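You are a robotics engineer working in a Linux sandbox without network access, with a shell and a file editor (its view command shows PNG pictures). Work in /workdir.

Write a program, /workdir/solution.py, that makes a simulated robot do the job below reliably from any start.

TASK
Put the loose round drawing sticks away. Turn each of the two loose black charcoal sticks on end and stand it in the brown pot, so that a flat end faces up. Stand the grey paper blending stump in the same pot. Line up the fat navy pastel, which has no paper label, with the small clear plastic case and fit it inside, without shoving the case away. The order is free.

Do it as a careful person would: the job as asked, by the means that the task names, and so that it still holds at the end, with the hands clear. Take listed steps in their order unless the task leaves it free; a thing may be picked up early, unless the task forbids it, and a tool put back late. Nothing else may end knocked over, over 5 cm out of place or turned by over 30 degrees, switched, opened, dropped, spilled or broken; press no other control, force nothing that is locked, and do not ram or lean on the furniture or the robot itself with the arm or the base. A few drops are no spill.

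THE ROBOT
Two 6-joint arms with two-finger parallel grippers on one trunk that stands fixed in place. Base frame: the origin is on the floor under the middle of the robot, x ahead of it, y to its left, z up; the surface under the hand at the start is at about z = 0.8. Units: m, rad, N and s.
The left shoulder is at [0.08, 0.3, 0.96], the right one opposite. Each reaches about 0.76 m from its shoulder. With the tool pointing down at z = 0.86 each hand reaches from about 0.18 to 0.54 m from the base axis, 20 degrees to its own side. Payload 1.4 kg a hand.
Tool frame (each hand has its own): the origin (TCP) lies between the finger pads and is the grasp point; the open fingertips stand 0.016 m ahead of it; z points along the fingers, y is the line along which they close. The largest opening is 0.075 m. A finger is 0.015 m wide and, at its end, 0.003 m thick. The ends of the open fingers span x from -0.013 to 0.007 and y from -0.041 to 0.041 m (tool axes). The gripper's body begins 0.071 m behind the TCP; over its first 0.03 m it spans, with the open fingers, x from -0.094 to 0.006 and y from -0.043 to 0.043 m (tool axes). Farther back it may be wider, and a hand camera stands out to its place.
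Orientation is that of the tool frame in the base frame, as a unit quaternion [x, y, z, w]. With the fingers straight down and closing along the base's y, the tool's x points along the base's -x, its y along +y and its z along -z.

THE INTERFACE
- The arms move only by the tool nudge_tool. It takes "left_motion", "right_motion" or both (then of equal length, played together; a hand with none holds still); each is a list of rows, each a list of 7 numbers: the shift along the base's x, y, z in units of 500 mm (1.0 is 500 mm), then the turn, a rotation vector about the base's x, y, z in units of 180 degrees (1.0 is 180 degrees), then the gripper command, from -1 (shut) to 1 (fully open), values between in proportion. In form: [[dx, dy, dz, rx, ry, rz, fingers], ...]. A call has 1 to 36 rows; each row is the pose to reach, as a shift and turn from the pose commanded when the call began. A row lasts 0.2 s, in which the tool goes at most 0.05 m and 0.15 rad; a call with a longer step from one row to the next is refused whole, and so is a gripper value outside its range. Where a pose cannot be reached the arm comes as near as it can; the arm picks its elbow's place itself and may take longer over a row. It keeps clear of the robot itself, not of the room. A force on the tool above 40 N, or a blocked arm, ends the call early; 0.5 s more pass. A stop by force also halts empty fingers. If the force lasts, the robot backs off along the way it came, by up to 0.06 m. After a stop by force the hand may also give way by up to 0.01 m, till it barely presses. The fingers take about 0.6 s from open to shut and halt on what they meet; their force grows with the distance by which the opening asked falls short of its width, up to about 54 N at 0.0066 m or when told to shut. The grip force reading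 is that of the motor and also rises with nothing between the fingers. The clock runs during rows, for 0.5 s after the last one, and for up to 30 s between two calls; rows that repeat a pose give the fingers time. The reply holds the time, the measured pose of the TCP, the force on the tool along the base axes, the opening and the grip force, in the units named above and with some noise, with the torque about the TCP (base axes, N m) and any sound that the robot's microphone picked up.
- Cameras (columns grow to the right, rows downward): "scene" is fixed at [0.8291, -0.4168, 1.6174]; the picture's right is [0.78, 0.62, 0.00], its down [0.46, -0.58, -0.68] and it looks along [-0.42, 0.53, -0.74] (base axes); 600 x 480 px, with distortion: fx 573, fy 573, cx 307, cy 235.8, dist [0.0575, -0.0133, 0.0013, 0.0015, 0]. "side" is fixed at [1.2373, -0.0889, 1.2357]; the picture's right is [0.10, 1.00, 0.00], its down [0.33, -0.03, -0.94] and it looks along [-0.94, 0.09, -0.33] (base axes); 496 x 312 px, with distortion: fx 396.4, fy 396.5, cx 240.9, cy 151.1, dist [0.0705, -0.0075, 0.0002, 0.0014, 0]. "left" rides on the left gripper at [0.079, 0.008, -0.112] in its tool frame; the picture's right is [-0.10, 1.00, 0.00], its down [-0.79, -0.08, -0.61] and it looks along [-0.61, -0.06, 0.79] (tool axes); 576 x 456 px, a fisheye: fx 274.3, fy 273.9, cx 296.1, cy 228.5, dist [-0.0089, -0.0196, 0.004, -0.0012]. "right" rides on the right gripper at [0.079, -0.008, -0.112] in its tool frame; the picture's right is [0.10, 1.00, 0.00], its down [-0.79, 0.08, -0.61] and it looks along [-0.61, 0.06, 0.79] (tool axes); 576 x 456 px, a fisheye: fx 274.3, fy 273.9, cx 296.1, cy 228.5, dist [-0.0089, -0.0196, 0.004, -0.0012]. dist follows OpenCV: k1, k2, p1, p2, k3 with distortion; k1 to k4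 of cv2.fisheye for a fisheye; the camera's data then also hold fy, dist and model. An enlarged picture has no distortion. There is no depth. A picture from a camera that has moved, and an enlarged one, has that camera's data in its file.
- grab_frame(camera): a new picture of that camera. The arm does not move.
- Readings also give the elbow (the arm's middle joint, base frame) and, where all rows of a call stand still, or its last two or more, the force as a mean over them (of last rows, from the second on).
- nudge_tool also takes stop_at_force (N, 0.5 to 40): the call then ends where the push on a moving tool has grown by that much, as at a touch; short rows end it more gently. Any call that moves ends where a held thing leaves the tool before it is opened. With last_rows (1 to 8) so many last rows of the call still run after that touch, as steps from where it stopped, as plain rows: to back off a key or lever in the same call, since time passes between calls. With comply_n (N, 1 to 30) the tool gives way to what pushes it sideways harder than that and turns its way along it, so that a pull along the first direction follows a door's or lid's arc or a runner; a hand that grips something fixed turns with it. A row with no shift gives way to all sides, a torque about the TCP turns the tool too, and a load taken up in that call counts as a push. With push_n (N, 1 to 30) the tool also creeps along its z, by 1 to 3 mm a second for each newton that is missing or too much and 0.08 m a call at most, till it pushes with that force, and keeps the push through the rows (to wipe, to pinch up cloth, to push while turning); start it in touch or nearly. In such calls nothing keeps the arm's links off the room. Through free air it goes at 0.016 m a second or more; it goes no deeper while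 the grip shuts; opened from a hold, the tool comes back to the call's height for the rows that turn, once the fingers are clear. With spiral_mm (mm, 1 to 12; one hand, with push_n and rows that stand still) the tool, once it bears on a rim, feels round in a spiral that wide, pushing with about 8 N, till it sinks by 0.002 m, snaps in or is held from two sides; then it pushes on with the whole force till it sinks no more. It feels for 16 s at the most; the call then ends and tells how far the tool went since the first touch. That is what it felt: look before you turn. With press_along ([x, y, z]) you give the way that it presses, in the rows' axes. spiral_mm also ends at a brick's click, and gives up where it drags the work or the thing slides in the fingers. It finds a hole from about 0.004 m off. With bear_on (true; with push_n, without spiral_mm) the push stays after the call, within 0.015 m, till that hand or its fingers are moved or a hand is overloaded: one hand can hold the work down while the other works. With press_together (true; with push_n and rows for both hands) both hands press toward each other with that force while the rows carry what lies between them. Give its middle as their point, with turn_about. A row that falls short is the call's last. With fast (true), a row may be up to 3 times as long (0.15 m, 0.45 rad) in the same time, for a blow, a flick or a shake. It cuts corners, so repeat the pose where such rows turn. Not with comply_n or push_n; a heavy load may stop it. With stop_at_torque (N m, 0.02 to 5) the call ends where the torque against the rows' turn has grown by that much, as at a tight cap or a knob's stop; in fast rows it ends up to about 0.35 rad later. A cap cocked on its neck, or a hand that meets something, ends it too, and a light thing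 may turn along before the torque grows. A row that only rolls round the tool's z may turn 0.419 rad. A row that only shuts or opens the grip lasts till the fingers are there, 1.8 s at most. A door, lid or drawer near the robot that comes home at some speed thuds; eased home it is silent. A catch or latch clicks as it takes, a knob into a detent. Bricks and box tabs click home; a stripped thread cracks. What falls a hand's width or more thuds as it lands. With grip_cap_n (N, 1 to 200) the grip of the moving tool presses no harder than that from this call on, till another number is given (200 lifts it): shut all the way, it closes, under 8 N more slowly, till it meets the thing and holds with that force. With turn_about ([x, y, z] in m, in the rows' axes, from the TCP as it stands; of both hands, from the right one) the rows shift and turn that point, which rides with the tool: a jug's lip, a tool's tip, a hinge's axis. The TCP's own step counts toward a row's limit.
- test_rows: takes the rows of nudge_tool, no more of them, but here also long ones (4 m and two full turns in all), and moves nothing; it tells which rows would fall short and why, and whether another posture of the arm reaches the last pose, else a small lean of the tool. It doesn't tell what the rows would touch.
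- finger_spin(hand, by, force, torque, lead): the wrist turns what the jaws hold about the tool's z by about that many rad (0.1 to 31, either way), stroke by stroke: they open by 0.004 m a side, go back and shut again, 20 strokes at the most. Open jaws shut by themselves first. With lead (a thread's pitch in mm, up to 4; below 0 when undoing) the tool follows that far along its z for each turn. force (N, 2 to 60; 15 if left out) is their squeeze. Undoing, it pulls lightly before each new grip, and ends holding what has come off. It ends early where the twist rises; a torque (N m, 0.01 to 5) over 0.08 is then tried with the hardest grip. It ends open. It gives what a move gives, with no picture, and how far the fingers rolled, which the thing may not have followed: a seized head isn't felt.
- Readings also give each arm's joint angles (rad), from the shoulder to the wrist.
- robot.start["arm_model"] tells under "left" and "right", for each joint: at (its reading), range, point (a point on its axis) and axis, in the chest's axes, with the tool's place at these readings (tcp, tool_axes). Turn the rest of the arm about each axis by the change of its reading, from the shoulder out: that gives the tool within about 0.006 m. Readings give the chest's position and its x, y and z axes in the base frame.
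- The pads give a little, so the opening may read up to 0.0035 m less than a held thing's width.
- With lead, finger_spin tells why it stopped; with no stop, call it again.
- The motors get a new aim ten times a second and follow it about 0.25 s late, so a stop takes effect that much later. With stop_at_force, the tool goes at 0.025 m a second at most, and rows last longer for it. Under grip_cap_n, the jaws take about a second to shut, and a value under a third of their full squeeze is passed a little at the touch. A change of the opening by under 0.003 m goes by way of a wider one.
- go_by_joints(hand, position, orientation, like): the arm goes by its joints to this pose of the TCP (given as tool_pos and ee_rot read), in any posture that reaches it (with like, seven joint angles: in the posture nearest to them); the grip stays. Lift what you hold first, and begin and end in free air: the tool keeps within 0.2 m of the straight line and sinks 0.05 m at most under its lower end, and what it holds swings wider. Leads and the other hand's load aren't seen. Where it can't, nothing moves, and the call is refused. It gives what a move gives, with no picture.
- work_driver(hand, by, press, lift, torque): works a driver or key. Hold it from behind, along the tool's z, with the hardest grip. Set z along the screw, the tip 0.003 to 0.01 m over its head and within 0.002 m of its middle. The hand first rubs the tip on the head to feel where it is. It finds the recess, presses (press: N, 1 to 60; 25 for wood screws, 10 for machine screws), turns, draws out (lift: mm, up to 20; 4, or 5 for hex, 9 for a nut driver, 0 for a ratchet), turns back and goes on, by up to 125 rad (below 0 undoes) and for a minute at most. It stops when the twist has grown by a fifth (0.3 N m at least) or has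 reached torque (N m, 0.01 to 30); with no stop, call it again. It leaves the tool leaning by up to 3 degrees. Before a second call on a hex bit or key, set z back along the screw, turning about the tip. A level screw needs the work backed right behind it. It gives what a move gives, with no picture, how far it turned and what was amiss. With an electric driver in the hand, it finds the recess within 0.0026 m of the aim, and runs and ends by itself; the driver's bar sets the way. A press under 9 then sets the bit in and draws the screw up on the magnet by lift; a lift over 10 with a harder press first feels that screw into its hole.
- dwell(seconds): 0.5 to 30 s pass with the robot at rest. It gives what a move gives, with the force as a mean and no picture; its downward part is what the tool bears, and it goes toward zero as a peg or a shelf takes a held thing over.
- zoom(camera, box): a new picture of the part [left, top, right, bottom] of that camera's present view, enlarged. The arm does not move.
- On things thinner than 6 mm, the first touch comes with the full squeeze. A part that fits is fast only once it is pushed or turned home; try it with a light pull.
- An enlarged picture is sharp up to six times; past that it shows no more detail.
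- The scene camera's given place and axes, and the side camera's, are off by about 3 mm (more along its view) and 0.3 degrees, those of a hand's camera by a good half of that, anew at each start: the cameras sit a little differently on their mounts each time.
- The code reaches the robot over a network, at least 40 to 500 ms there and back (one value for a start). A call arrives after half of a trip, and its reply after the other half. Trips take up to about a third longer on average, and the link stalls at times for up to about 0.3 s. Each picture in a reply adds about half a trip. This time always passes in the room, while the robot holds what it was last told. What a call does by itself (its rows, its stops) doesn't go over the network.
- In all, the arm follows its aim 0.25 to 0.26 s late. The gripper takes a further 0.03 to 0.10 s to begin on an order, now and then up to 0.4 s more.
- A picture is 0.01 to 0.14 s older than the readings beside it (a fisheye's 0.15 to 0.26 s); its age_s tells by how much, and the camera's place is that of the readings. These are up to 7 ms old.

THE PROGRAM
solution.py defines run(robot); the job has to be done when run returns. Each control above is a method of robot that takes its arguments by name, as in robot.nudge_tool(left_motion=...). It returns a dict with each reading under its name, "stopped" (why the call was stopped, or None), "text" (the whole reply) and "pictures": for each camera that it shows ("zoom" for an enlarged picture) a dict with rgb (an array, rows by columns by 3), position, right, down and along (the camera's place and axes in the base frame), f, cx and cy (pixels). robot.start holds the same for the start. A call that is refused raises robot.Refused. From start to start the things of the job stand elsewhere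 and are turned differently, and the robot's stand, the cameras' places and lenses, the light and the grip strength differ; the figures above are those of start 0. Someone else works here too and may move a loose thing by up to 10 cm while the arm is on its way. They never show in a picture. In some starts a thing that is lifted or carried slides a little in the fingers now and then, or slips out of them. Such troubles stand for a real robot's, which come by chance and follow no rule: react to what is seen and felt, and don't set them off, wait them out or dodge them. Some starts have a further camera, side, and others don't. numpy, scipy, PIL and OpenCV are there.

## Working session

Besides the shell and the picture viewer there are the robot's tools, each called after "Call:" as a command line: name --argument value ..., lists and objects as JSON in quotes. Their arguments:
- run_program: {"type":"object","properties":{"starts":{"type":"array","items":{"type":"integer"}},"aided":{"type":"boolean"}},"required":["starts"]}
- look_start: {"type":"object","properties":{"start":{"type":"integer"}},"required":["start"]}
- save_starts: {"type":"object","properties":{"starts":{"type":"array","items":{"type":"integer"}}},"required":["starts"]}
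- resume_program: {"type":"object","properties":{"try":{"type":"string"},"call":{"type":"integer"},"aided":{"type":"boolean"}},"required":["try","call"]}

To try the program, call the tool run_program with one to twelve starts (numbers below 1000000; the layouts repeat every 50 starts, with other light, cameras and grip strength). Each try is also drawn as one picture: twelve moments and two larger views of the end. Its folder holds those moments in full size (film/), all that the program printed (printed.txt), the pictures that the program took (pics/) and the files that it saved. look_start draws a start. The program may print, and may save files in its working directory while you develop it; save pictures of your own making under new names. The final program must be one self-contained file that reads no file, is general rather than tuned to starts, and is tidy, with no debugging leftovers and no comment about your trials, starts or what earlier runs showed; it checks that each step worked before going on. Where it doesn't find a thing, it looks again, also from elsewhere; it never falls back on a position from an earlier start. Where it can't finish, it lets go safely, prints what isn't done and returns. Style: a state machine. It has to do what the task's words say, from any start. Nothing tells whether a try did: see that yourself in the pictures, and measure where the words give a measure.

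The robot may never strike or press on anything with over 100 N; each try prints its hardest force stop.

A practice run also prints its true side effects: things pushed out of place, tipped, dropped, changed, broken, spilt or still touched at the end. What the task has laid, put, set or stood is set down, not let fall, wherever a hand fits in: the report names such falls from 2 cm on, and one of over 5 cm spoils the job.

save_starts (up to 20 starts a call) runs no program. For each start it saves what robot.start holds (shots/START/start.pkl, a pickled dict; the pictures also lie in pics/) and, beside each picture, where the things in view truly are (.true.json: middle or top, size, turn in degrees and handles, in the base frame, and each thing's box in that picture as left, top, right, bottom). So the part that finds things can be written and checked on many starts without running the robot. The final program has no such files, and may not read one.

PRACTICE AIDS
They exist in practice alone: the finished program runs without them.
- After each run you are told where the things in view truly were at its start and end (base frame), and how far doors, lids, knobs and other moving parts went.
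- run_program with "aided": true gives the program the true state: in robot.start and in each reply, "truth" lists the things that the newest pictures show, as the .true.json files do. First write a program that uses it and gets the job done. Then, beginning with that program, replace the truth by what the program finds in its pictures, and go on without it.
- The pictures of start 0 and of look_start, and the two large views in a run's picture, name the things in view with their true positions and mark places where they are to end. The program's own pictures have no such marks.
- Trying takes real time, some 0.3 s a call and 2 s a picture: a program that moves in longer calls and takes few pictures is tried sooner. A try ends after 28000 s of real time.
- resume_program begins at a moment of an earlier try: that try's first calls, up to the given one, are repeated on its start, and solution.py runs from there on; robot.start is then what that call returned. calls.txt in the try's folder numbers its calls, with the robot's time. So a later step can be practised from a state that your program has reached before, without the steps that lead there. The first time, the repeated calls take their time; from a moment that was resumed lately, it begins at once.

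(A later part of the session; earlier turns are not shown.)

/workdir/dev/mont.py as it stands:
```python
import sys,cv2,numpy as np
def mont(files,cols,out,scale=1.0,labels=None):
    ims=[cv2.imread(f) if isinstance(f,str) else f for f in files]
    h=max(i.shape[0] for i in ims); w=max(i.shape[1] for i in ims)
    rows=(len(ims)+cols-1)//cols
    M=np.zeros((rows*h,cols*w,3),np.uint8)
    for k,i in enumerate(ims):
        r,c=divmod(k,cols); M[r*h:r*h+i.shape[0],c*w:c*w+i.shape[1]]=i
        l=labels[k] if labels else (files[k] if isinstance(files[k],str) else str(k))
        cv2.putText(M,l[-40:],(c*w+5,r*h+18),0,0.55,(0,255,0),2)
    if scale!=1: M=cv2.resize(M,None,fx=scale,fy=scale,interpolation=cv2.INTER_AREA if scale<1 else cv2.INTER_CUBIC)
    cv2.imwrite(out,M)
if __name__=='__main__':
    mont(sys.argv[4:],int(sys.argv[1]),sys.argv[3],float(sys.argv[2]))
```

Call:
run_program --starts '[0]' --aided true

```text
start 0: the program ran to its end; ended at 12 s after 13 calls; force stops 0; side effects: none; picture: runs/004_start0/film.png
truly, at the start (base frame, m): charcoal stick middle [0.475, 0.176, 0.805], turned 107.0 degrees; brush water pot middle [0.737, 0.094, 0.842], turned -79.0 degrees; charcoal stick middle [0.398, 0.104, 0.805], turned 85.0 degrees; paper blending stump middle [0.345, 0.214, 0.807], turned 91.0 degrees; fat pastel middle [0.473, 0.034, 0.811], turned 58.0 degrees; clear case top [0.469, -0.121, 0.804], turned -170.0 degrees; square pastel middle [0.56, -0.404, 0.815], turned -90.0 degrees; clear pastel case middle [0.469, -0.121, 0.813], turned -170.0 degrees; green working pastel middle [0.594, 0.277, 0.812], turned -7.0 degrees; blue working pastel middle [0.594, 0.349, 0.812], turned -7.0 degrees; square pastel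 middle [0.58, -0.404, 0.815], turned -89.0 degrees; yellow working pastel middle [0.606, 0.313, 0.812], turned -1.0 degrees; pastel dish middle [0.6, 0.33, 0.807], turned -94.0 degrees; square pastel middle [0.56, -0.451, 0.815], turned -90.0 degrees; square pastel middle [0.6, -0.403, 0.815], turned -90.0 degrees; red working pastel middle [0.606, 0.385, 0.812], turned -1.0 degrees
truly, at the end (base frame, m): charcoal stick middle [0.475, 0.176, 0.805], turned 107.0 degrees; brush water pot middle [0.737, 0.094, 0.842], turned -79.0 degrees; charcoal stick middle [0.398, 0.104, 0.805], turned 85.0 degrees; paper blending stump middle [0.345, 0.214, 0.807], turned 91.0 degrees; fat pastel middle [0.473, 0.034, 0.811], turned 58.0 degrees; clear case top [0.469, -0.121, 0.804], turned -170.0 degrees; clear pastel case middle [0.469, -0.121, 0.813], turned -170.0 degrees; green working pastel middle [0.594, 0.277, 0.812], turned -7.0 degrees; blue working pastel middle [0.594, 0.349, 0.812], turned -7.0 degrees; yellow working pastel middle [0.606, 0.313, 0.812], turned -1.0 degrees; pastel dish middle [0.6, 0.33, 0.807], turned -94.0 degrees; red working pastel middle [0.606, 0.385, 0.812], turned -1.0 degrees; big box lid middle [0.694, -0.207, 0.823], turned -90.0 degrees; square pastel middle [0.56, -0.404, 0.815], turned -90.0 degrees; square pastel middle [0.58, -0.404, 0.815], turned -89.0 degrees; square pastel middle [0.6, -0.403, 0.815], turned -90.0 degrees
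': [0.051, 0.023, 0.023], 'yaw': 58.0, 'tilt': 0, 'foot_top_z': [0.8, 0.823]}, {'name': 'clear case', 'top': [0.469, -0.121, 0.804], 'size': [0.106, 0.026], 'yaw': -170.0}, {'name': 'clear pastel case', 'centre': [0.469, -0.121, 0.813], 'size': [0.112, 0.032, 0.027], 'yaw': -170.0, 'tilt': 0, 'foot_top_z': [0.8, 0.827]}, {'name': 'green working pastel', 'centre': [0.594, 0.277, 0.812], 'size': [0.063, 0.017, 0.017], 'yaw': -7.0, 'tilt': 0, 'foot_top_z': [0.804, 0.821]}, {'name': 'blue working pastel', 'centre': [0.594, 0.349, 0.812], 'size': [0.063, 0.017, 0.017], 'yaw': -7.0, 'tilt': 0, 'foot_top_z': [0.804, 0.821]}, {'name': 'yellow working pastel', 'centre': [0.606, 0.313, 0.812], 'size': [0.063, 0.017, 0.017], 'yaw': -1.0, 'tilt': 0, 'foot_top_z': [0.804, 0.821]}, {'name': 'pastel dish', 'centre': [0.6, 0.33, 0.807], 'size': [0.17, 0.13, 0.014], 'yaw': -94.0, 'tilt': 0, 'foot_top_z': [0.8, 0.814]}, {'name': 'red working pastel', 'centre': [0.606, 0.385, 0.812], 'size': [0.063, 0.017, 0.017], 'yaw': -1.0, 'tilt': 0, 'foot_top_z': [0.804, 0.821]}, {'name': 'big box lid', 'centre': [0.694, -0.207, 0.823], 'size': [0.289, 0.303, 0.047], 'yaw': -90.0, 'tilt': 0, 'foot_top_z': [0.8, 0.847]}, {'name': 'square pastel', 'centre': [0.56, -0.404, 0.815], 'size': [0.04, 0.013, 0.012], 'yaw': -90.0, 'tilt': 0, 'foot_top_z': [0.809, 0.821]}, {'name': 'square pastel', 'centre': [0.58, -0.404, 0.815], 'size': [0.039, 0.013, 0.012], 'yaw': -89.0, 'tilt': 0, 'foot_top_z': [0.809, 0.821]}, {'name': 'square pastel', 'centre': [0.6, -0.403, 0.815], 'size': [0.039, 0.013, 0.012], 'yaw': -90.0, 'tilt': 0, 'foot_top_z': [0.809, 0.821]}], 'pictures': {}}
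taken ['stopped', 'text', 'taken', 'truth', 'pictures']
time: 11.7
left_tool_pos: [0.3938, 0.3036, 0.8903]
left_ee_rot: [0.0, 1.0, 0.003, -0.007]
left_ft_force: [1.0, -0.7, 0.0]
left_mean force: [-0.11, 0.26, -0.07]
left_torque: [0.02, 0.0, 0.01]
left_finger_gap: 0.0749
left_grasp_force: 0.0
left_joint angles: [-0.005, 0.463, 0.0, 1.614, 1.08, 1.576, -0.005]
left_elbow: [0.1981, 0.301, 1.196]
right_tool_pos: [0.4689, -0.1203, 0.889]
right_ee_rot: [-0.006, 1.0, 0.0, 0.007]
right_ft_force: [-0.6, 0.1, 0.4]
right_mean force: [-0.67, -0.42, 0.31]
right_torque: [-0.02, -0.03, 0.02]
right_finger_gap: 0.0
right_grasp_force: 36.0
right_joint angles: [0.38, 0.934, 0.0, 0.826, 1.368, 1.576, 0.368]
right_elbow: [0.276, -0.2141, 1.1169]
chest position: [-0.0, 0.0002, 0.9599]
chest axes: [[1.0, 0.0, 0.0], [0.0, 1.0, 0.0], [0.0, 0.0, 1.0]]
```

```bash
cd /workdir; ls -R runs/004_start0; cat runs/004_start0/calls.txt; cut -c1-900 runs/004_start0/printed.txt | grep -v "^left_\|^chest"
```

```text
runs/004_start0:
calls.txt
film
film.png
pics
printed.txt
solution.py

runs/004_start0/film:
00_0s.png
01_0s.png
02_6s.png
03_6s.png
04_6s.png
05_6s.png
06_12s.png
07_12s.png
08_12s.png
09_12s.png
10_12s.png
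11_12s.png

runs/004_start0/pics:
000_left.json
000_left.png
000_right.json
000_right.png
000_scene.json
000_scene.png
000_side.json
000_side.png
001_zoom.json
001_zoom.png
002_zoom.json
002_zoom.png
003_zoom.json
003_zoom.png
004_zoom.json
004_zoom.png
005_zoom.json
005_zoom.png
006_zoom.json
006_zoom.png
009_right.json
009_right.png
010_zoom.json
010_zoom.png
013_right.json
013_right.png
1 0.3 s zoom
2 0.9 s zoom
3 1.6 s zoom
4 2.2 s zoom
5 2.8 s zoom
6 3.5 s zoom
7 5.7 s nudge_tool
8 6.1 s grab_frame
9 6.7 s zoom
10 7.3 s test_rows
11 9.1 s nudge_tool
12 9.5 s grab_frame
13 11.7 s dwell
/workdir/runs/004_start0 True 3.13.15 (main, Aug  5 2026, 12:25:43) [GCC 15.3.0]
['stopped', 'text', 'time', 'left_tool_pos', 'left_ee_rot', 'left_ft_force', 'left_torque', 'left_finger_gap', 'left_grasp_force', 'left_joint angles', 'left_elbow', 'right_tool_pos', 'right_ee_rot', 'right_ft_force', 'right_torque', 'right_finger_gap', 'right_grasp_force', 'right_joint angles', 'right_elbow', 'chest position', 'chest axes', 'truth', 'pictures', 'arm_model'] <class 'list'>
[{'name': 'charcoal stick', 'centre': [0.475, 0.176, 0.805], 'size': [0.124, 0.01, 0.01], 'yaw': 107.0, 'tilt': 0, 'foot_top_z': [0.8, 0.81]}, {'name': 'brush water pot', 'centre': [0.737, 0.094, 0.842], 'size': [0.076, 0.074, 0.085], 'yaw': -79.0, 'tilt': 0, 'foot_top_z': [0.8, 0.885]}, {'name': 'charcoal stick', 'centre': [0.398, 0.104, 0.805], 'size': [0.124, 0.01, 0.01], 'yaw': 85.0, 'tilt': 0, 'foot_top_z': [0.8, 0.81]}, {'name': 'paper blending stump', 'centre': [0.345, 0.214, 0.807], 'size': [0.145, 0.014, 0.014], 'yaw': 91.0, 'tilt': 0, 'foot_top_z': [0.8, 0.814]}, {'name': 'fat pastel', 'centre': [0.473, 0.034, 0.811], 'size': [0.051, 0.023, 0.023], 'yaw': 58.0, 'tilt': 0, 'foot_top_z': [0.8, 0.823]}, {'name': 'clear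 case', 'top': [0.469, -0.121, 0.804], 'size': [0.106, 0.026], 'yaw': -170.0}, {'name': 'square pastel', 'centre': [0.56, -0.404, 0.815], 'size': [0.04, 0.013, 0.012
charcoal stick 0.9426846504211426 {'stopped': None, 'text': '5.99 times; it has an f, cx and cy of its own', '5.99 times; it has an f, cx and cy of its own': '', 'pictures': {'zoom': {'position': array([ 0.8291, -0.4168,  1.6174]), 'right': array([0.7839, 0.6209, 0.    ]), 'down': array([ 0.4572, -0.5772, -0.6766]), 'along': array([-0.4201,  0.5304, -0.7363]), 'f': 3429.7, 'cx': 13.5, 'cy': 94.6, 'age_s': 0.086, 'rgb': (479, 600, 3)}}}
brush water pot 1.0463752746582031 {'stopped': None, 'text': '6.02 times; it has an f, cx and cy of its own', '6.02 times; it has an f, cx and cy of its own': '', 'pictures': {'zoom': {'position': array([ 0.8291, -0.4168,  1.6174]), 'right': array([0.7839, 0.6209, 0.    ]), 'down': array([ 0.4572, -0.5772, -0.6766]), 'along': array([-0.4201,  0.5304, -0.7363]), 'f': 3447.1, 'cx': -647.3, 'cy': -483.2, 'age_s': 0.062, 'rgb': (479, 600, 3)}}}
charcoal stick 0.9970457553863525 {'stopped': None, 'text': '5.99 times; it has an f, cx and cy of its own', '5.99 times; it has an f, cx and cy of its own': '', 'pictures': {'zoom': {'position': array([ 0.8291, -0.4168,  1.6174]), 'right': array([0.7839, 0.6209, 0.    ]), 'down': array([ 0.4572, -0.5772, -0.6766]), 'along': array([-0.4201,  0.5304, -0.7363]), 'f': 3433.2, 'cx': 348.0, 'cy': 70.5, 'age_s': 0.049, 'rgb': (479, 600, 3)}}}
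paper blending stump 1.136693000793457 {'stopped': None, 'text': '5.99 times; it has an f, cx and cy of its own', '5.99 times; it has an f, cx and cy of its own': '', 'pictures': {'zoom': {'position': array([ 0.8291, -0.4168,  1.6174]), 'right': array([0.7839, 0.6209, 0.    ]), 'down': array([ 0.4572, -0.5772, -0.6766]), 'along': array([-0.4201,  0.5304, -0.7363]), 'f': 3429.7, 'cx': 264.2, 'cy': 351.6, 'age_s': 0.102, 'rgb': (479, 600, 3)}}}
fat pastel 0.9801549911499023 {'stopped': None, 'text': '6.00 times; it has an f, cx and cy of its own', '6.00 times; it has an f, cx and cy of its own': '', 'pictures': {'zoom': {'position': array([ 0.8291, -0.4168,  1.6174]), 'right': array([0.7839, 0.6209, 0.    ]), 'down': array([ 0.4572, -0.5772, -0.6766]), 'along': array([-0.4201,  0.5304, -0.7363]), 'f': 3440.2, 'cx': 299.9, 'cy': -187.1, 'age_s': 0.058, 'rgb': (479, 600, 3)}}}
clear pastel case 1.0586295127868652 {'stopped': None, 'text': '6.02 times; it has an f, cx and cy of its own', '6.02 times; it has an f, cx and cy of its own': '', 'pictures': {'zoom': {'position': array([ 0.8291, -0.4168,  1.6174]), 'right': array([0.7839, 0.6209, 0.    ]), 'down': array([ 0.4572, -0.5772, -0.6766]), 'along': array([-0.4201,  0.5304, -0.7363]), 'f': 3449.4, 'cx': 678.1, 'cy': -552.4, 'age_s': 0.075, 'rgb': (479, 600, 3)}}}
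1.6843645572662354 time: 5.7
right_tool_pos: [0.4681, -0.1199, 0.8898]
right_ee_rot: [-0.005, 1.0, 0.003, 0.006]
right_ft_force: [-11.2, -4.3, -1.3]
right_torque: [0.07, -0.02, 0.03]
right_finger_gap: 0.0749
right_grasp_force: 0.1
right_joint angles: [0.38, 0.93, 0.0, 0.829, 1.367, 1.571, 0.368]
right_elbow: [0.275, -0.2141, 1.118]
right joints allow a turn about the tool's z of: [1.571, -2.443]
taken ['stopped', 'text', 'taken', 'truth', 'pictures']
2.61 times; it has an f, cx and cy of its own {'position': array([ 0.387 , -0.1287,  1.0009]), 'right': array([-0.111 ,  0.9938,  0.0051]), 'down': array([0.7776, 0.0837, 0.6231]), 'along': array([ 0.6188,  0.0732, -0.7822]), 'f': 714.9, 'cx': 288.2, 'cy': 349.9, 'age_s': 0.233, 'rgb': (576, 576, 3)}
{'stopped': None, 'text': 'every row is in reach', 'every row is in reach': '', 'truth': [{'name': 'charcoal stick', 'centre': [0.475, 0.176, 0.805], 'size': [0.124, 0.01, 0.01], 'yaw': 107.0, 'tilt': 0, 'foot_top_z': [0.8, 0.81]}, {'name': 'brush water pot', 'centre': [0.737, 0.094, 0.842], 'size': [0.076, 0.074, 0.085], 'yaw': -79.0, 'tilt': 0, 'foot_top_z': [0.8, 0.885]}, {'name': 'charcoal stick', 'centre': [0.398, 0.104, 0.805], 'size': [0.124, 0.01, 0.01], 'yaw': 85.0, 'tilt': 0, 'foot_top_z': [0.8, 0.81]}, {'name': 'paper blending stump', 'centre': [0.345, 0.214, 0.807], 'size': [0.145, 0.014, 0.014], 'yaw': 91.0, 'tilt': 0, 'foot_top_z': [0.8, 0.814]}, {'name': 'fat pastel', 'centre': [0.473, 0.034, 0.811], 'size': [0.051, 0.023, 0.023], 'yaw': 58.0, 'tilt': 0, 'foot_top_z': [0.8, 0.823]}, {'name': 'clear case', 'top': [0.469, -0.121, 0.804], 'size': [0.106, 0.026], 'yaw': -170.0
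taken ['stopped', 'text', 'taken', 'truth', 'pictures']
time: 11.7
right_tool_pos: [0.4689, -0.1203, 0.889]
right_ee_rot: [-0.006, 1.0, 0.0, 0.007]
right_ft_force: [-0.6, 0.1, 0.4]
right_mean force: [-0.67, -0.42, 0.31]
right_torque: [-0.02, -0.03, 0.02]
right_finger_gap: 0.0
right_grasp_force: 36.0
right_joint angles: [0.38, 0.934, 0.0, 0.826, 1.368, 1.576, 0.368]
right_elbow: [0.276, -0.2141, 1.1169]
```

```bash
cd /workdir; python3 dev/mont.py 3 1 dev/m1.png runs/004_start0/pics/{001,002,004,005,006}_zoom.png runs/004_start0/pics/{009_right,010_zoom,013_right}.png runs/004_start0/film/11*
```

```text
(no output)
```

View /workdir/dev/m1.png

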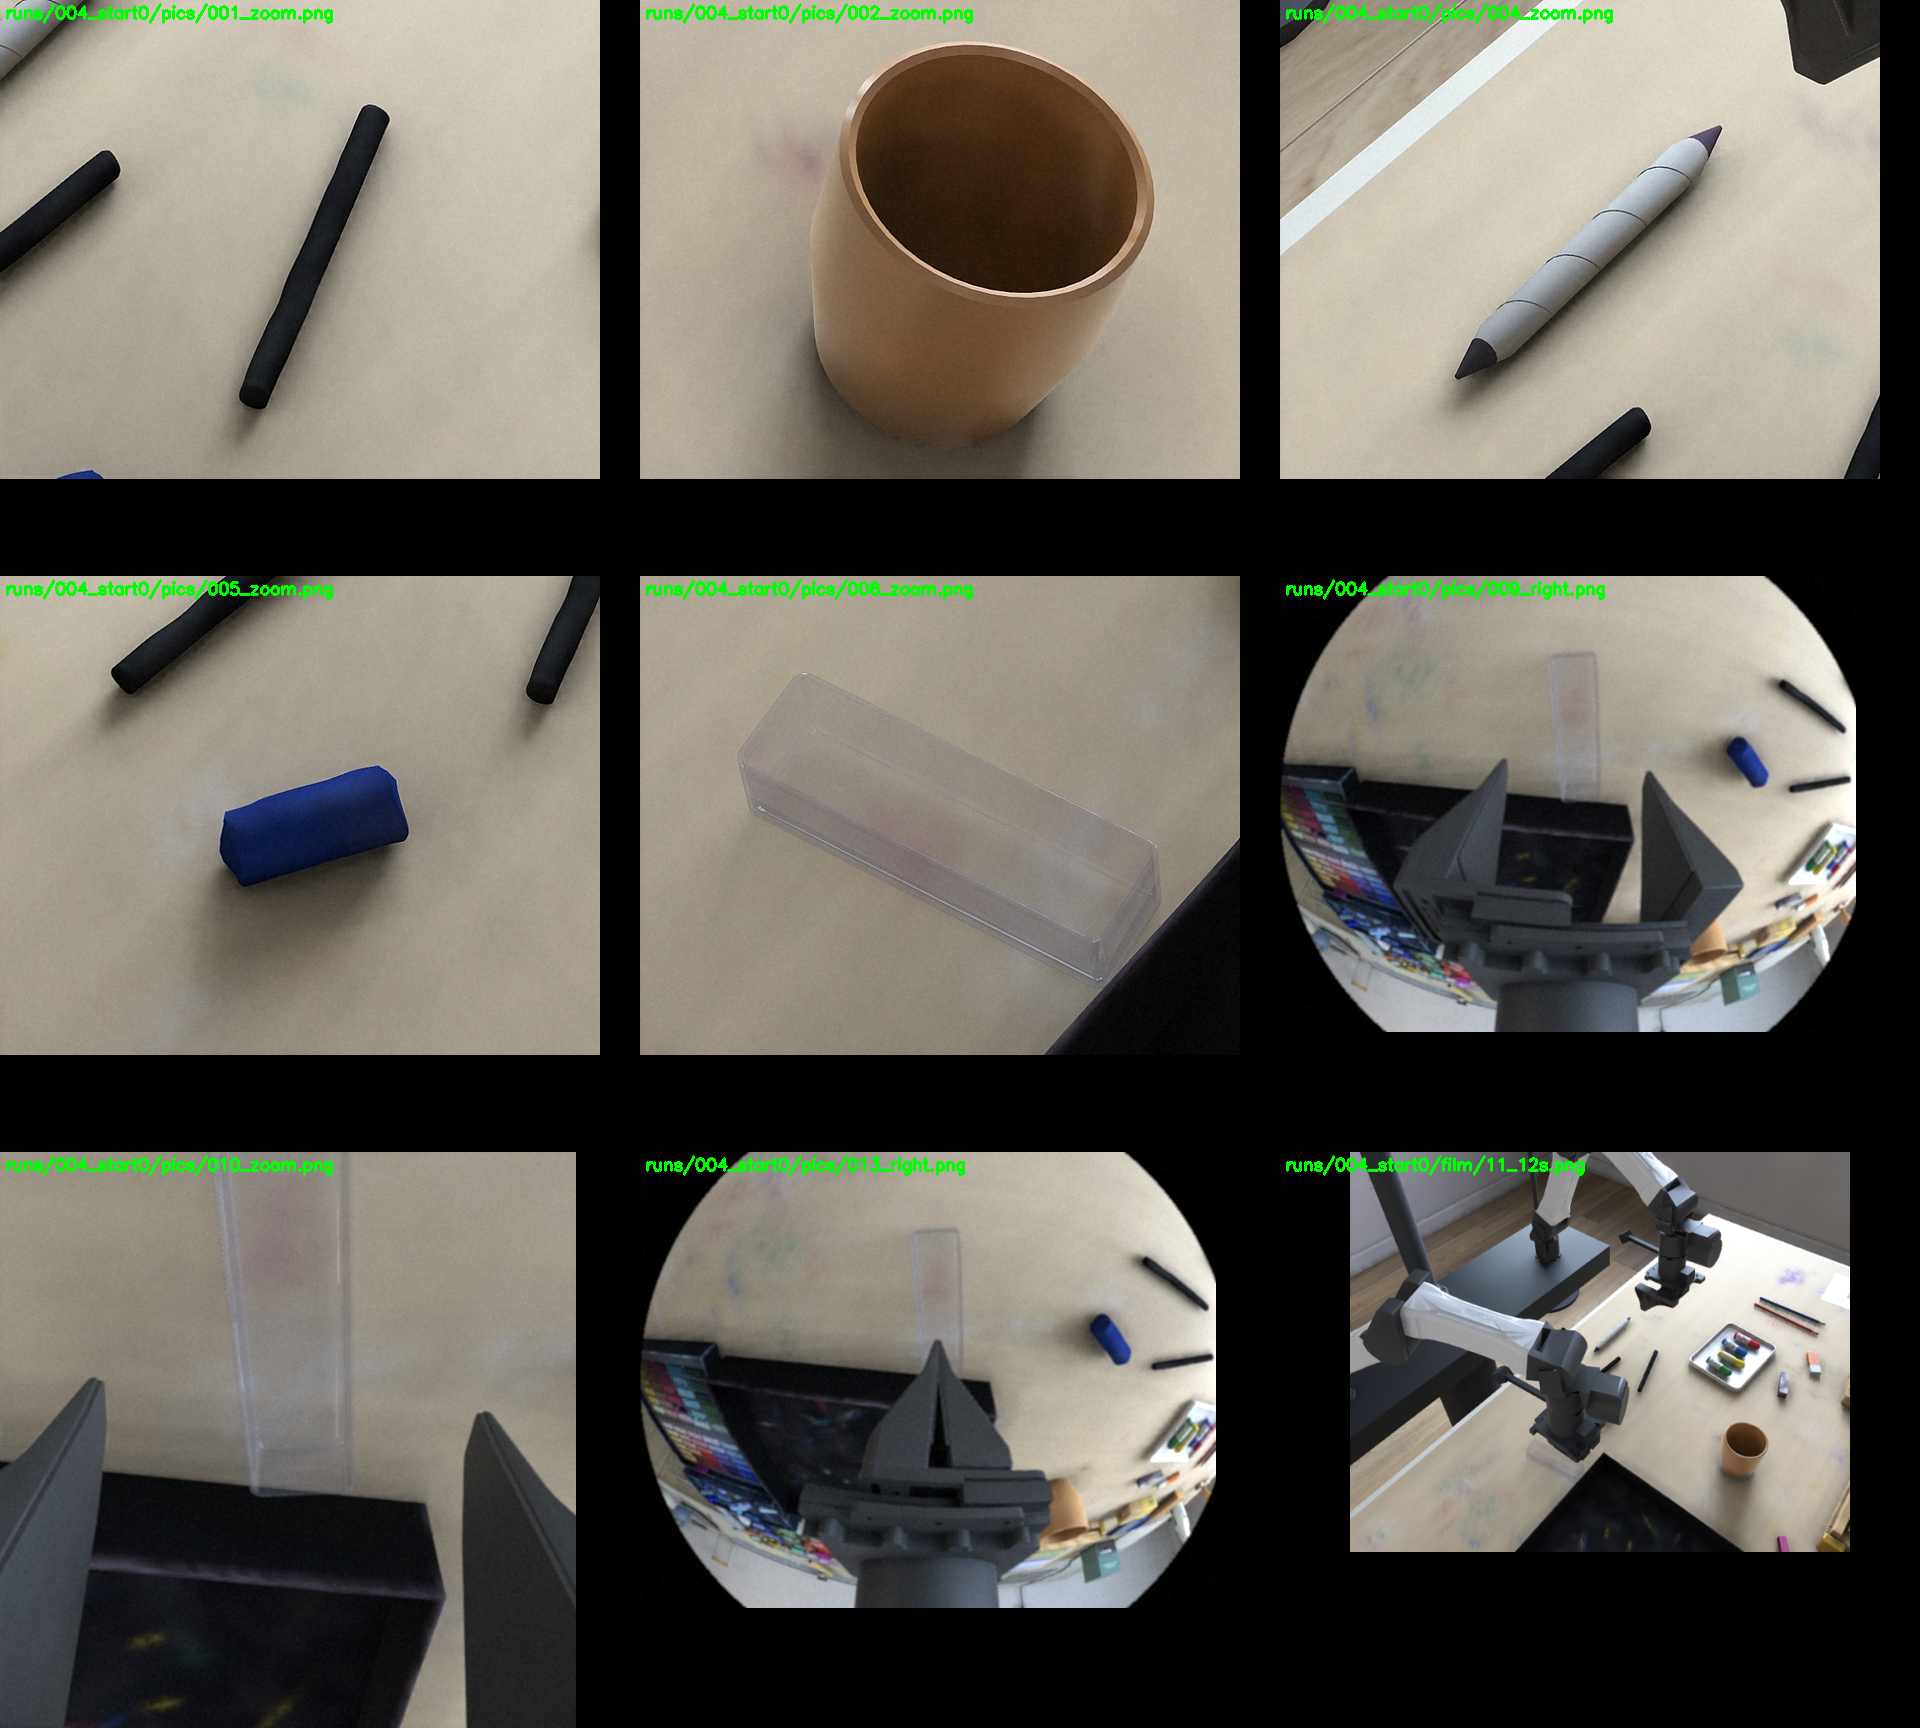

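```bash
cd /workdir; cat > dev/lib.py <<'E'
import numpy as np, cv2
from scipy.spatial.transform import Rotation as Rot
UP=np.array([0,0,1.])
BASE={'left':np.array([0.06,0.3,0.96]),'right':np.array([0.06,-0.3,0.96])}
L0,L1,L2,L3=0.02,0.264,0.2522,0.074
WRIST=np.array([0.044,0,0.1663]); BEND=0.2404
LO=np.array([-2.5,-1.536,BEND,-1.536,-1.536,-2.059]); HI=np.array([2.5,2.059,3.054,1.536,1.536,2.059])
def unit(v): v=np.asarray(v,float); return v/np.linalg.norm(v)
def fk(h,q):
    out=np.array([np.cos(q[0]),np.sin(q[0]),0]); n=np.cross(UP,out)
    d=lambda a: np.sin(a)*out+np.cos(a)*UP
    a=q[1]+q[2]+q[3]
    w=BASE[h]+L0*out+L1*d(q[1])+L2*d(q[1]+q[2]-BEND)+L3*d(a)
    z=np.cos(q[4])*d(a)+np.sin(q[4])*n
    x0=d(a+np.pi/2)
    x=np.cos(q[5])*x0+np.sin(q[5])*np.cross(z,x0)
    R=np.column_stack([x,np.cross(z,x),z])
    return w+R@WRIST,R
def ik(h,p,R):
    w=p-R@WRIST-BASE[h]
    az=np.arctan2(w[1],w[0]); out=np.array([np.cos(az),np.sin(az),0]); n=np.cross(UP,out)
    z=R[:,2]
    a=np.arctan2(z@out,z[2])%(2*np.pi)
    r=w@out-L0-L3*np.sin(a); v=w[2]-L3*np.cos(a)
    D=np.hypot(r,v); spare=L1+L2-D
    e=np.arccos(np.clip((D*D-L1*L1-L2*L2)/(2*L1*L2),-1,1))
    q2=np.arctan2(r,v)-np.arctan2(L2*np.sin(e),L1+L2*np.cos(e))
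    x0=np.cos(a)*out-np.sin(a)*UP
    roll=np.arctan2(R[:,0]@np.cross(z,x0),R[:,0]@x0)
    return np.array([az,q2,e+BEND,a-q2-e-BEND,np.arcsin(np.clip(z@n,-1,1)),roll]),spare
def tool(yaw,b=0,r=0):
    """x toward yaw, fingers down; lean b toward +x, r about the x line"""
    d=np.array([np.cos(yaw),np.sin(yaw),0])
    R=np.column_stack([d,np.cross(-UP,d),-UP])
    return R@Rot.from_euler('XY',[r,b]).as_matrix()
class Arm:
    def __init__(s,robot,h):
        s.robot=robot; s.h=h; s.grip=1; s.take(robot.start)
    def take(s,r):
        s.r=r
        if s.h+'_tool_pos' in r:
            s.p=np.array(r[s.h+'_tool_pos']); s.R=Rot.from_quat(r[s.h+'_ee_rot']).as_matrix(); s.gap=r[s.h+'_finger_gap']; s.f=np.array(r[s.h+'_ft_force'])
        return r
    def play(s,poses,**kw):
        rows=[list((p-s.p)/0.5)+list(Rot.from_matrix(R@s.R.T).as_rotvec()/np.pi)+[s.grip] for p,R in poses]
        return s.take(s.robot.nudge_tool(**{s.h+'_motion':[[float(x) for x in r] for r in rows]},**kw))
    def line(s,p,R=None,step=0.03,**kw):
        R=s.R if R is None else R; p=np.array(p,float)
        rv=Rot.from_matrix(R@s.R.T).as_rotvec()
        n=int(max(1,np.ceil(np.linalg.norm(p-s.p)/step),np.ceil(np.linalg.norm(rv)/0.12)))
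        n=min(n,36)
        return s.play([(s.p+(p-s.p)*k/n,Rot.from_rotvec(rv*k/n).as_matrix()@s.R) for k in range(1,n+1)],**kw)
    def swing(s,p,R):
        p=np.array(p,float)
        q0,_=ik(s.h,s.p,s.R); q1,sp=ik(s.h,p,R)
        for n in range(2,37):
            P=[fk(s.h,q0+(q1-q0)*k/n) for k in range(n+1)]
            if max(max(np.linalg.norm(a[0]-b[0])/0.04,Rot.from_matrix(a[1]@b[1].T).magnitude()/0.13) for a,b in zip(P,P[1:]))<1: break
        return s.play(P[1:])
    def fingers(s,gap,n=1,**kw):
        s.grip=float(np.clip(gap/0.0375-1,-1,1)); return s.play([(s.p,s.R)]*n,**kw)
    def err(s,p,R):
        return np.round((s.p-p)*1000,1),np.round(np.degrees(Rot.from_matrix(s.R@R.T).as_rotvec()),1)
def project(c,P):
    P=np.asarray(P,float)-c['position']
    x,y,z=P@c['right'],P@c['down'],P@c['along']
    k=c.get('dist')
    if c.get('model')=='fisheye':
        r=np.maximum(np.hypot(x,y),1e-9); t=np.arctan2(r,z)
        s=t*(1+k[0]*t**2+k[1]*t**4+k[2]*t**6+k[3]*t**8)/r
        x,y=x*s,y*s
    else:
        x,y=x/z,y/z
        if k is not None:
            r2=x*x+y*y; g=1+k[0]*r2+k[1]*r2**2+k[4]*r2**3
            x,y=x*g+2*k[2]*x*y+k[3]*(r2+2*x*x),y*g+k[2]*(r2+2*y*y)+2*k[3]*x*y
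    return np.stack([c['cx']+c['f']*x,c['cy']+c.get('fy',c['f'])*y],-1)
def zoom_at(robot,cam,name,p,half=(50,40)):
    u,v=project(cam,p); H,W=cam['rgb'].shape[:2]
    u=np.clip(u,half[0],W-half[0]); v=np.clip(v,half[1],H-half[1])
    return robot.zoom(camera=name,box=[int(u-half[0]),int(v-half[1]),int(u+half[0]),int(v+half[1])])
E
cat > dev/t1.py <<'E'
import sys; sys.path.insert(0,'dev')
from lib import *
import pickle,json,glob
for s in (0,1,2):
    st=pickle.load(open(f'shots/{s}/start.pkl','rb'))
    for h in ('left','right'):
        p=np.array(st[h+'_tool_pos']);R=Rot.from_quat(st[h+'_ee_rot']).as_matrix()
        q,sp=ik(h,p,R); print(h,q.round(3),st[h+'_joint angles'],sp,np.abs(fk(h,q)[0]-p).max(),np.abs(fk(h,q)[1]-R).max())
print(ik('right',np.array([0.4689, -0.1203, 0.889]),Rot.from_quat([-0.006, 1.0, 0.0, 0.007]).as_matrix()))
for s in range(50):
    st=pickle.load(open(f'shots/{s}/start.pkl','rb')); P=st['pictures']
    c=P['scene']; a=c['along']; hit=c['position']+a*(0.8-c['position'][2])/a[2]
    print(s,c['position'].round(2),hit.round(2)[:2],c['f'],c['rgb'].shape,P['side']['position'].round(2) if 'side' in P else None,P['right']['f'],P['right']['rgb'].shape,P['right'].get('model'),st['left_tool_pos'],st['chest position'])
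E
python3 dev/t1.py
```

```text
left [0.006 0.463 1.614 1.078 0.006 0.006] [-0.005, 0.463, 0.0, 1.614, 1.08, 1.576, -0.005] 0.11704465812198694 1.1102230246251565e-16 4.631711680858075e-16
right [ 0.003  0.465  1.627  1.043 -0.006 -0.005] [0.002, 0.464, 0.0, 1.627, 1.044, 1.576, -0.005] 0.11915429451057519 1.1102230246251565e-16 3.3133218391157016e-16
left [-0.007  0.467  1.628  1.043  0.006  0.005] [0.007, 0.468, 0.0, 1.627, 1.045, 1.578, -0.005] 0.11926529078225301 5.551115123125783e-17 3.3306690738754696e-16
right [-0.005  0.468  1.63   1.056 -0.008 -0.005] [-0.005, 0.468, 0.0, 1.628, 1.058, 1.58, -0.003] 0.11965674597130777 1.1102230246251565e-16 4.440892098500626e-16
left [ 0.004  0.466  1.628  1.043 -0.006  0.004] [-0.003, 0.466, 0.0, 1.627, 1.044, 1.566, -0.003] 0.11918036979084995 2.220446049250313e-16 5.93275428784068e-16
right [ 0.004  0.468  1.626  1.037 -0.006 -0.005] [0.003, 0.468, 0.0, 1.625, 1.038, 1.578, -0.003] 0.119011942560664 1.1102230246251565e-16 3.3306690738754696e-16
(array([ 0.38048376,  0.93521911,  0.82372563,  1.36961849, -0.00512077,
        0.36845054]), np.float64(0.02178899828194142))
0 [ 0.83 -0.42  1.62] [0.36 0.17] 573.0 (480, 600, 3) [ 1.24 -0.09  1.24] 274.3 (456, 576, 3) fisheye [0.3938, 0.3033, 0.8903] [-0.0, 0.0002, 0.9599]
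1 [1.17 0.15 1.98] [ 0.38 -0.04] 646.0 (480, 600, 3) [ 1.62 -0.02  1.41] 274.3 (456, 576, 3) fisheye [0.3979, 0.299, 0.8847] [0.0001, 0.0, 0.96]
2 [1.14 0.02 1.48] [0.35 0.04] 569.9 (480, 600, 3) [ 1.34 -0.67  1.4 ] 274.3 (456, 576, 3) fisheye [0.3982, 0.3005, 0.8852] [-0.0002, 0.0, 0.96]
3 [1.03 0.05 1.65] [ 0.38 -0.05] 521.6 (480, 600, 3) [ 1.63 -0.1   1.33] 274.3 (456, 576, 3) fisheye [0.3963, 0.3026, 0.8856] [-0.0, -0.0, 0.9599]
4 [ 1.07 -0.33  1.41] [0.29 0.04] 603.7 (480, 600, 3) [1.49 0.31 1.38] 274.3 (456, 576, 3) fisheye [0.3977, 0.2975, 0.886] [0.0001, -0.0001, 0.9598]
5 [0.8  0.33 1.66] [ 0.33 -0.06] 586.7 (480, 600, 3) [ 1.14 -0.15  1.34] 274.3 (456, 576, 3) fisheye [0.3956, 0.3003, 0.8862] [0.0001, -0.0, 0.9601]
6 [0.7  0.55 1.56] [ 0.34 -0.14] 597.5 (480, 600, 3) [1.15 0.26 1.27] 274.3 (456, 576, 3) fisheye [0.3931, 0.3028, 0.8896] [0.0003, 0.0, 0.9599]
7 [1.02 0.22 1.58] [ 0.37 -0.01] 496.4 (480, 600, 3) [ 1.17 -0.32  1.27] 274.3 (456, 576, 3) fisheye [0.3972, 0.3, 0.885] [0.0002, 0.0, 0.96]
8 [ 0.99 -0.24  1.59] [0.35 0.02] 506.2 (480, 600, 3) [1.53 0.18 1.44] 274.3 (456, 576, 3) fisheye [0.3977, 0.2994, 0.8851] [-0.0001, -0.0001, 0.9599]
9 [ 0.84 -0.3   1.56] [0.26 0.14] 593.1 (480, 600, 3) [1.12 0.15 1.18] 274.3 (456, 576, 3) fisheye [0.3965, 0.301, 0.8913] [-0.0, 0.0001, 0.9599]
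10 [ 1.   -0.16  1.6 ] [ 0.37 -0.02] 472.1 (480, 600, 3) [1.14 0.38 1.25] 274.3 (456, 576, 3) fisheye [0.397, 0.3023, 0.8856] [0.0001, 0.0, 0.96]
11 [ 1.02 -0.21  1.57] [0.32 0.06] 555.8 (480, 600, 3) [1.12 0.48 1.2 ] 274.3 (456, 576, 3) fisheye [0.3964, 0.3021, 0.8854] [0.0001, 0.0, 0.9601]
12 [ 0.97 -0.49  1.44] [0.38 0.24] 646.0 (480, 600, 3) [1.18 0.33 1.24] 274.3 (456, 576, 3) fisheye [0.3981, 0.3002, 0.8847] [-0.0001, -0.0002, 0.9599]
13 [ 0.91 -0.31  1.58] [0.26 0.05] 524.6 (480, 600, 3) [ 1.52 -0.15  1.3 ] 274.3 (456, 576, 3) fisheye [0.3964, 0.3031, 0.8869] [0.0, 0.0001, 0.96]
14 [0.88 0.34 1.61] [ 0.35 -0.17] 629.1 (480, 600, 3) [1.24 0.81 1.25] 274.3 (456, 576, 3) fisheye [0.3997, 0.302, 0.8855] [-0.0001, -0.0001, 0.9601]
15 [1.04 0.01 1.57] [0.33 0.02] 551.1 (480, 600, 3) [ 1.51 -0.41  1.22] 274.3 (456, 576, 3) fisheye [0.3977, 0.3004, 0.8853] [0.0001, 0.0001, 0.9601]
16 [ 1.34 -0.21  1.75] [ 0.33 -0.01] 646.0 (480, 600, 3) [1.18 0.35 1.21] 274.3 (456, 576, 3) fisheye [0.3988, 0.302, 0.885] [-0.0, -0.0002, 0.9602]
17 [ 1.01 -0.23  1.59] [0.36 0.04] 506.6 (480, 600, 3) [1.52 0.28 1.46] 274.3 (456, 576, 3) fisheye [0.3974, 0.2975, 0.8853] [0.0001, 0.0, 0.9601]
18 [ 0.87 -0.34  1.56] [0.32 0.15] 621.2 (480, 600, 3) [ 0.91 -0.98  1.36] 274.3 (456, 576, 3) fisheye [0.3995, 0.3007, 0.8847] [-0.0, -0.0002, 0.96]
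19 [ 0.85 -0.25  1.63] [0.39 0.08] 606.4 (480, 600, 3) [ 0.99 -0.56  1.12] 274.3 (456, 576, 3) fisheye [0.3967, 0.3029, 0.885] [-0.0001, -0.0002, 0.96]
20 [ 0.99 -0.07  1.61] [0.39 0.12] 498.5 (480, 600, 3) [1.06 0.47 1.26] 274.3 (456, 576, 3) fisheye [0.3979, 0.3029, 0.8849] [-0.0002, -0.0, 0.96]
21 [0.93 0.29 1.61] [ 0.33 -0.1 ] 590.2 (480, 600, 3) [ 1.2  -0.3   1.17] 274.3 (456, 576, 3) fisheye [0.3984, 0.2998, 0.8859] [-0.0, 0.0001, 0.9601]
22 [ 1.05 -0.59  1.89] [0.38 0.23] 646.0 (480, 600, 3) [ 1.2  -0.28  1.34] 274.3 (456, 576, 3) fisheye [0.3968, 0.3003, 0.8854] [-0.0001, -0.0, 0.96]
23 [ 0.91 -0.54  1.53] [0.41 0.21] 583.0 (480, 600, 3) [1.6  0.17 1.47] 274.3 (456, 576, 3) fisheye [0.3982, 0.2996, 0.8853] [0.0001, -0.0, 0.96]
24 [ 0.8  -0.48  1.49] [0.41 0.13] 536.2 (480, 600, 3) [1.04 0.39 1.26] 274.3 (456, 576, 3) fisheye [0.3978, 0.3006, 0.8852] [-0.0, -0.0, 0.9599]
25 [0.97 0.37 1.56] [ 0.34 -0.07] 526.1 (480, 600, 3) [ 1.2  -0.37  1.18] 274.3 (456, 576, 3) fisheye [0.3938, 0.3023, 0.8901] [0.0, 0.0001, 0.9599]
26 [ 1.23 -0.68  1.63] [0.27 0.16] 646.0 (480, 600, 3) [1.29 0.09 1.17] 274.3 (456, 576, 3) fisheye [0.3997, 0.3005, 0.8846] [0.0, -0.0001, 0.9601]
27 [ 0.86 -0.27  1.67] [0.35 0.03] 555.5 (480, 600, 3) [ 1.   -0.59  1.17] 274.3 (456, 576, 3) fisheye [0.398, 0.2974, 0.885] [0.0002, -0.0002, 0.9601]
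28 [1.09 0.14 1.43] [ 0.29 -0.05] 571.0 (480, 600, 3) [ 1.05 -0.46  1.2 ] 274.3 (456, 576, 3) fisheye [0.3971, 0.2993, 0.8878] [-0.0, 0.0, 0.96]
29 [ 0.58 -0.6   1.54] [0.5  0.14] 586.9 (480, 600, 3) [1.55 0.31 1.33] 274.3 (456, 576, 3) fisheye [0.3996, 0.3014, 0.885] [0.0001, -0.0001, 0.96]
30 [0.94 0.15 1.65] [0.38 0.09] 561.7 (480, 600, 3) [0.83 0.72 1.13] 274.3 (456, 576, 3) fisheye [0.3978, 0.3006, 0.8866] [-0.0001, -0.0001, 0.9599]
31 [ 0.99 -0.03  1.7 ] [0.4  0.03] 470.8 (480, 600, 3) [ 1.49 -0.54  1.39] 274.3 (456, 576, 3) fisheye [0.3976, 0.2994, 0.8848] [0.0, -0.0, 0.9599]
32 [0.99 0.12 1.57] [0.32 0.03] 527.6 (480, 600, 3) [ 1.14 -0.35  1.15] 274.3 (456, 576, 3) fisheye [0.3976, 0.3007, 0.8852] [0.0003, -0.0, 0.96]
33 [1.03 0.34 1.52] [0.34 0.05] 547.3 (480, 600, 3) [ 1.17 -0.37  1.22] 274.3 (456, 576, 3) fisheye [0.3967, 0.3004, 0.8844] [0.0, 0.0001, 0.9602]
34 [ 0.96 -0.03  1.63] [0.33 0.03] 596.5 (480, 600, 3) [ 0.95 -0.6   1.19] 274.3 (456, 576, 3) fisheye [0.3971, 0.2989, 0.885] [-0.0, -0.0, 0.96]
35 [ 1.34 -0.09  1.72] [ 0.24 -0.05] 646.0 (480, 600, 3) [0.87 0.61 1.32] 274.3 (456, 576, 3) fisheye [0.397, 0.2994, 0.8853] [0.0001, 0.0, 0.9599]
36 [ 0.81 -0.43  1.55] [0.31 0.11] 637.4 (480, 600, 3) [0.96 0.55 1.13] 274.3 (456, 576, 3) fisheye [0.3973, 0.2999, 0.8859] [-0.0001, 0.0002, 0.9599]
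37 [0.98 0.39 1.48] [ 0.2  -0.09] 646.0 (480, 600, 3) [ 1.07 -0.49  1.21] 274.3 (456, 576, 3) fisheye [0.3977, 0.3032, 0.8851] [-0.0001, -0.0, 0.9601]
38 [0.92 0.54 1.41] [ 0.33 -0.2 ] 639.7 (480, 600, 3) [ 1.2  -0.22  1.28] 274.3 (456, 576, 3) fisheye [0.393, 0.2991, 0.8896] [0.0, 0.0001, 0.9599]
39 [ 1.05 -0.27  1.59] [0.36 0.05] 499.9 (480, 600, 3) [1.3  0.14 1.17] 274.3 (456, 576, 3) fisheye [0.3972, 0.3009, 0.8855] [-0.0001, 0.0001, 0.96]
40 [0.85 0.31 1.72] [0.38 0.03] 454.5 (480, 600, 3) [1.48 0.64 1.2 ] 274.3 (456, 576, 3) fisheye [0.3936, 0.3026, 0.8906] [-0.0, 0.0002, 0.9602]
41 [ 0.95 -0.1   1.51] [0.24 0.  ] 569.7 (480, 600, 3) [1.   0.44 1.13] 274.3 (456, 576, 3) fisheye [0.3978, 0.3004, 0.8863] [0.0, 0.0, 0.9599]
42 [ 0.76 -0.3   1.67] [0.37 0.11] 646.0 (480, 600, 3) [1.02 0.42 1.3 ] 274.3 (456, 576, 3) fisheye [0.398, 0.2998, 0.8857] [0.0001, -0.0001, 0.96]
43 [ 1.06 -0.15  1.63] [ 0.43 -0.03] 487.7 (480, 600, 3) [1.28 0.3  1.15] 274.3 (456, 576, 3) fisheye [0.3962, 0.2997, 0.8861] [-0.0, -0.0, 0.9601]
44 [1.08 0.32 1.41] [ 0.26 -0.08] 646.0 (480, 600, 3) [1.07 0.94 1.26] 274.3 (456, 576, 3) fisheye [0.3975, 0.2981, 0.885] [0.0, -0.0001, 0.9601]
45 [ 0.94 -0.44  1.56] [0.45 0.21] 646.0 (480, 600, 3) [0.78 0.72 1.3 ] 274.3 (456, 576, 3) fisheye [0.3977, 0.2997, 0.8855] [0.0002, -0.0, 0.96]
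46 [0.93 0.01 1.62] [ 0.36 -0.05] 499.3 (480, 600, 3) [1.27 0.67 1.38] 274.3 (456, 576, 3) fisheye [0.3972, 0.3015, 0.885] [0.0, 0.0001, 0.9599]
47 [0.84 0.4  1.48] [ 0.28 -0.14] 588.2 (480, 600, 3) [1.42 0.08 1.43] 274.3 (456, 576, 3) fisheye [0.3967, 0.3, 0.8872] [-0.0001, -0.0001, 0.96]
48 [0.97 0.4  1.48] [ 0.3  -0.11] 630.2 (480, 600, 3) [ 1.24 -0.15  1.17] 274.3 (456, 576, 3) fisheye [0.3982, 0.2989, 0.886] [-0.0001, 0.0002, 0.9599]
49 [ 0.91 -0.42  1.5 ] [0.25 0.22] 592.4 (480, 600, 3) [1.11 0.34 1.26] 274.3 (456, 576, 3) fisheye [0.3973, 0.2995, 0.8847] [0.0001, 0.0002, 0.9597]
```

```bash
cd /workdir; cat > solution.py <<'E'
import sys; sys.path.insert(0,'/workdir/dev')
from lib import *
def find(r,name): return [t for t in r['truth'] if t['name']==name]
def run(robot):
    s=robot.start; P=s['pictures']
    A=Arm(robot,'left')
    st=min(find(s,'charcoal stick'),key=lambda t:t['centre'][0]); pot=find(s,'brush water pot')[0]
    c=np.array(st['centre']); yaw=np.radians(st['yaw'])
    best=None
    for y in (yaw,yaw+np.pi):
        d=np.array([np.cos(y),np.sin(y),0]); R=tool(y,np.radians(20))
        g=c-d*0.043; g[2]=0.818
        q,sp=ik('left',g,R); print(q.round(2),sp)
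        if best is None or abs(q[5])<best[0]: best=(abs(q[5]),g,R,d)
    _,g,R,d=best
    def show(tag,p,R):
        print(tag,A.r['time'],A.err(p,R),A.f,A.gap,A.r['stopped'],A.r.get('left_grasp_force'))
    def truth():
        r=robot.grab_frame(camera='scene')
        t=min(find(r,'charcoal stick'),key=lambda t:np.linalg.norm(np.array(t['centre'])-A.p))
        print('   truth',t,'in tool',((np.array(t['centre'])-A.p)@A.R*1000).round(1))
    p=g+UP*0.05
    A.grip=-0.1
    A.swing(p,R); show('hover',p,R)
    for k in range(3): A.line(p,R); show('corr',p,R)
    robot.grab_frame(camera='left')
    zoom_at(robot,P['side'],'side',A.p+UP*0.03,(60,45)); zoom_at(robot,P['scene'],'scene',A.p+UP*0.03,(75,60))
    p=g+UP*0.012
    A.line(p,R); show('low',p,R)
    robot.grab_frame(camera='left')
    for k in range(8):
        p=p-UP*0.003
        A.play([(A.p-UP*0.003,A.R)]); show('step',p,R); print('      z',A.p[2], A.r['left_torque'])
    zoom_at(robot,P['side'],'side',A.p,(41,26))
    A.line(A.p+UP*0.006); show('up',p,R)
    robot.grab_frame(camera='left')
    A.fingers(0,grip_cap_n=20); show('shut',p,R); print(A.r['text'])
    robot.grab_frame(camera='left'); truth()
    p=A.p+UP*0.1; A.line(p,R); show('lift',p,R); truth()
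    robot.grab_frame(camera='left')
    pc=np.array(pot['centre']); az=np.arctan2(pc[1]-0.3,pc[0]-0.06)
    R2=tool(az+np.pi,np.radians(-70)); p=np.array([pc[0],pc[1],1.03])-0.01*np.array([np.cos(az),np.sin(az),0])
    print(ik('left',p,R2),R2)
    A.swing(p,R2); show('over',p,R2); truth()
    for k in range(2): A.line(p,R2); show('corr',p,R2); truth()
    robot.grab_frame(camera='left');robot.grab_frame(camera='side')
    p=p-UP*0.09
    A.line(p,R2); show('in',p,R2); truth()
    robot.grab_frame(camera='left');robot.grab_frame(camera='side')
    for k in range(6):
        p=p-UP*0.006
        A.line(p,R2); show('in',p,R2); truth()
    A.fingers(0.03); show('open',p,R2); truth()
    A.line(A.p-0.06*A.R[:,2]); truth()
E
```

```text
(no output)
```

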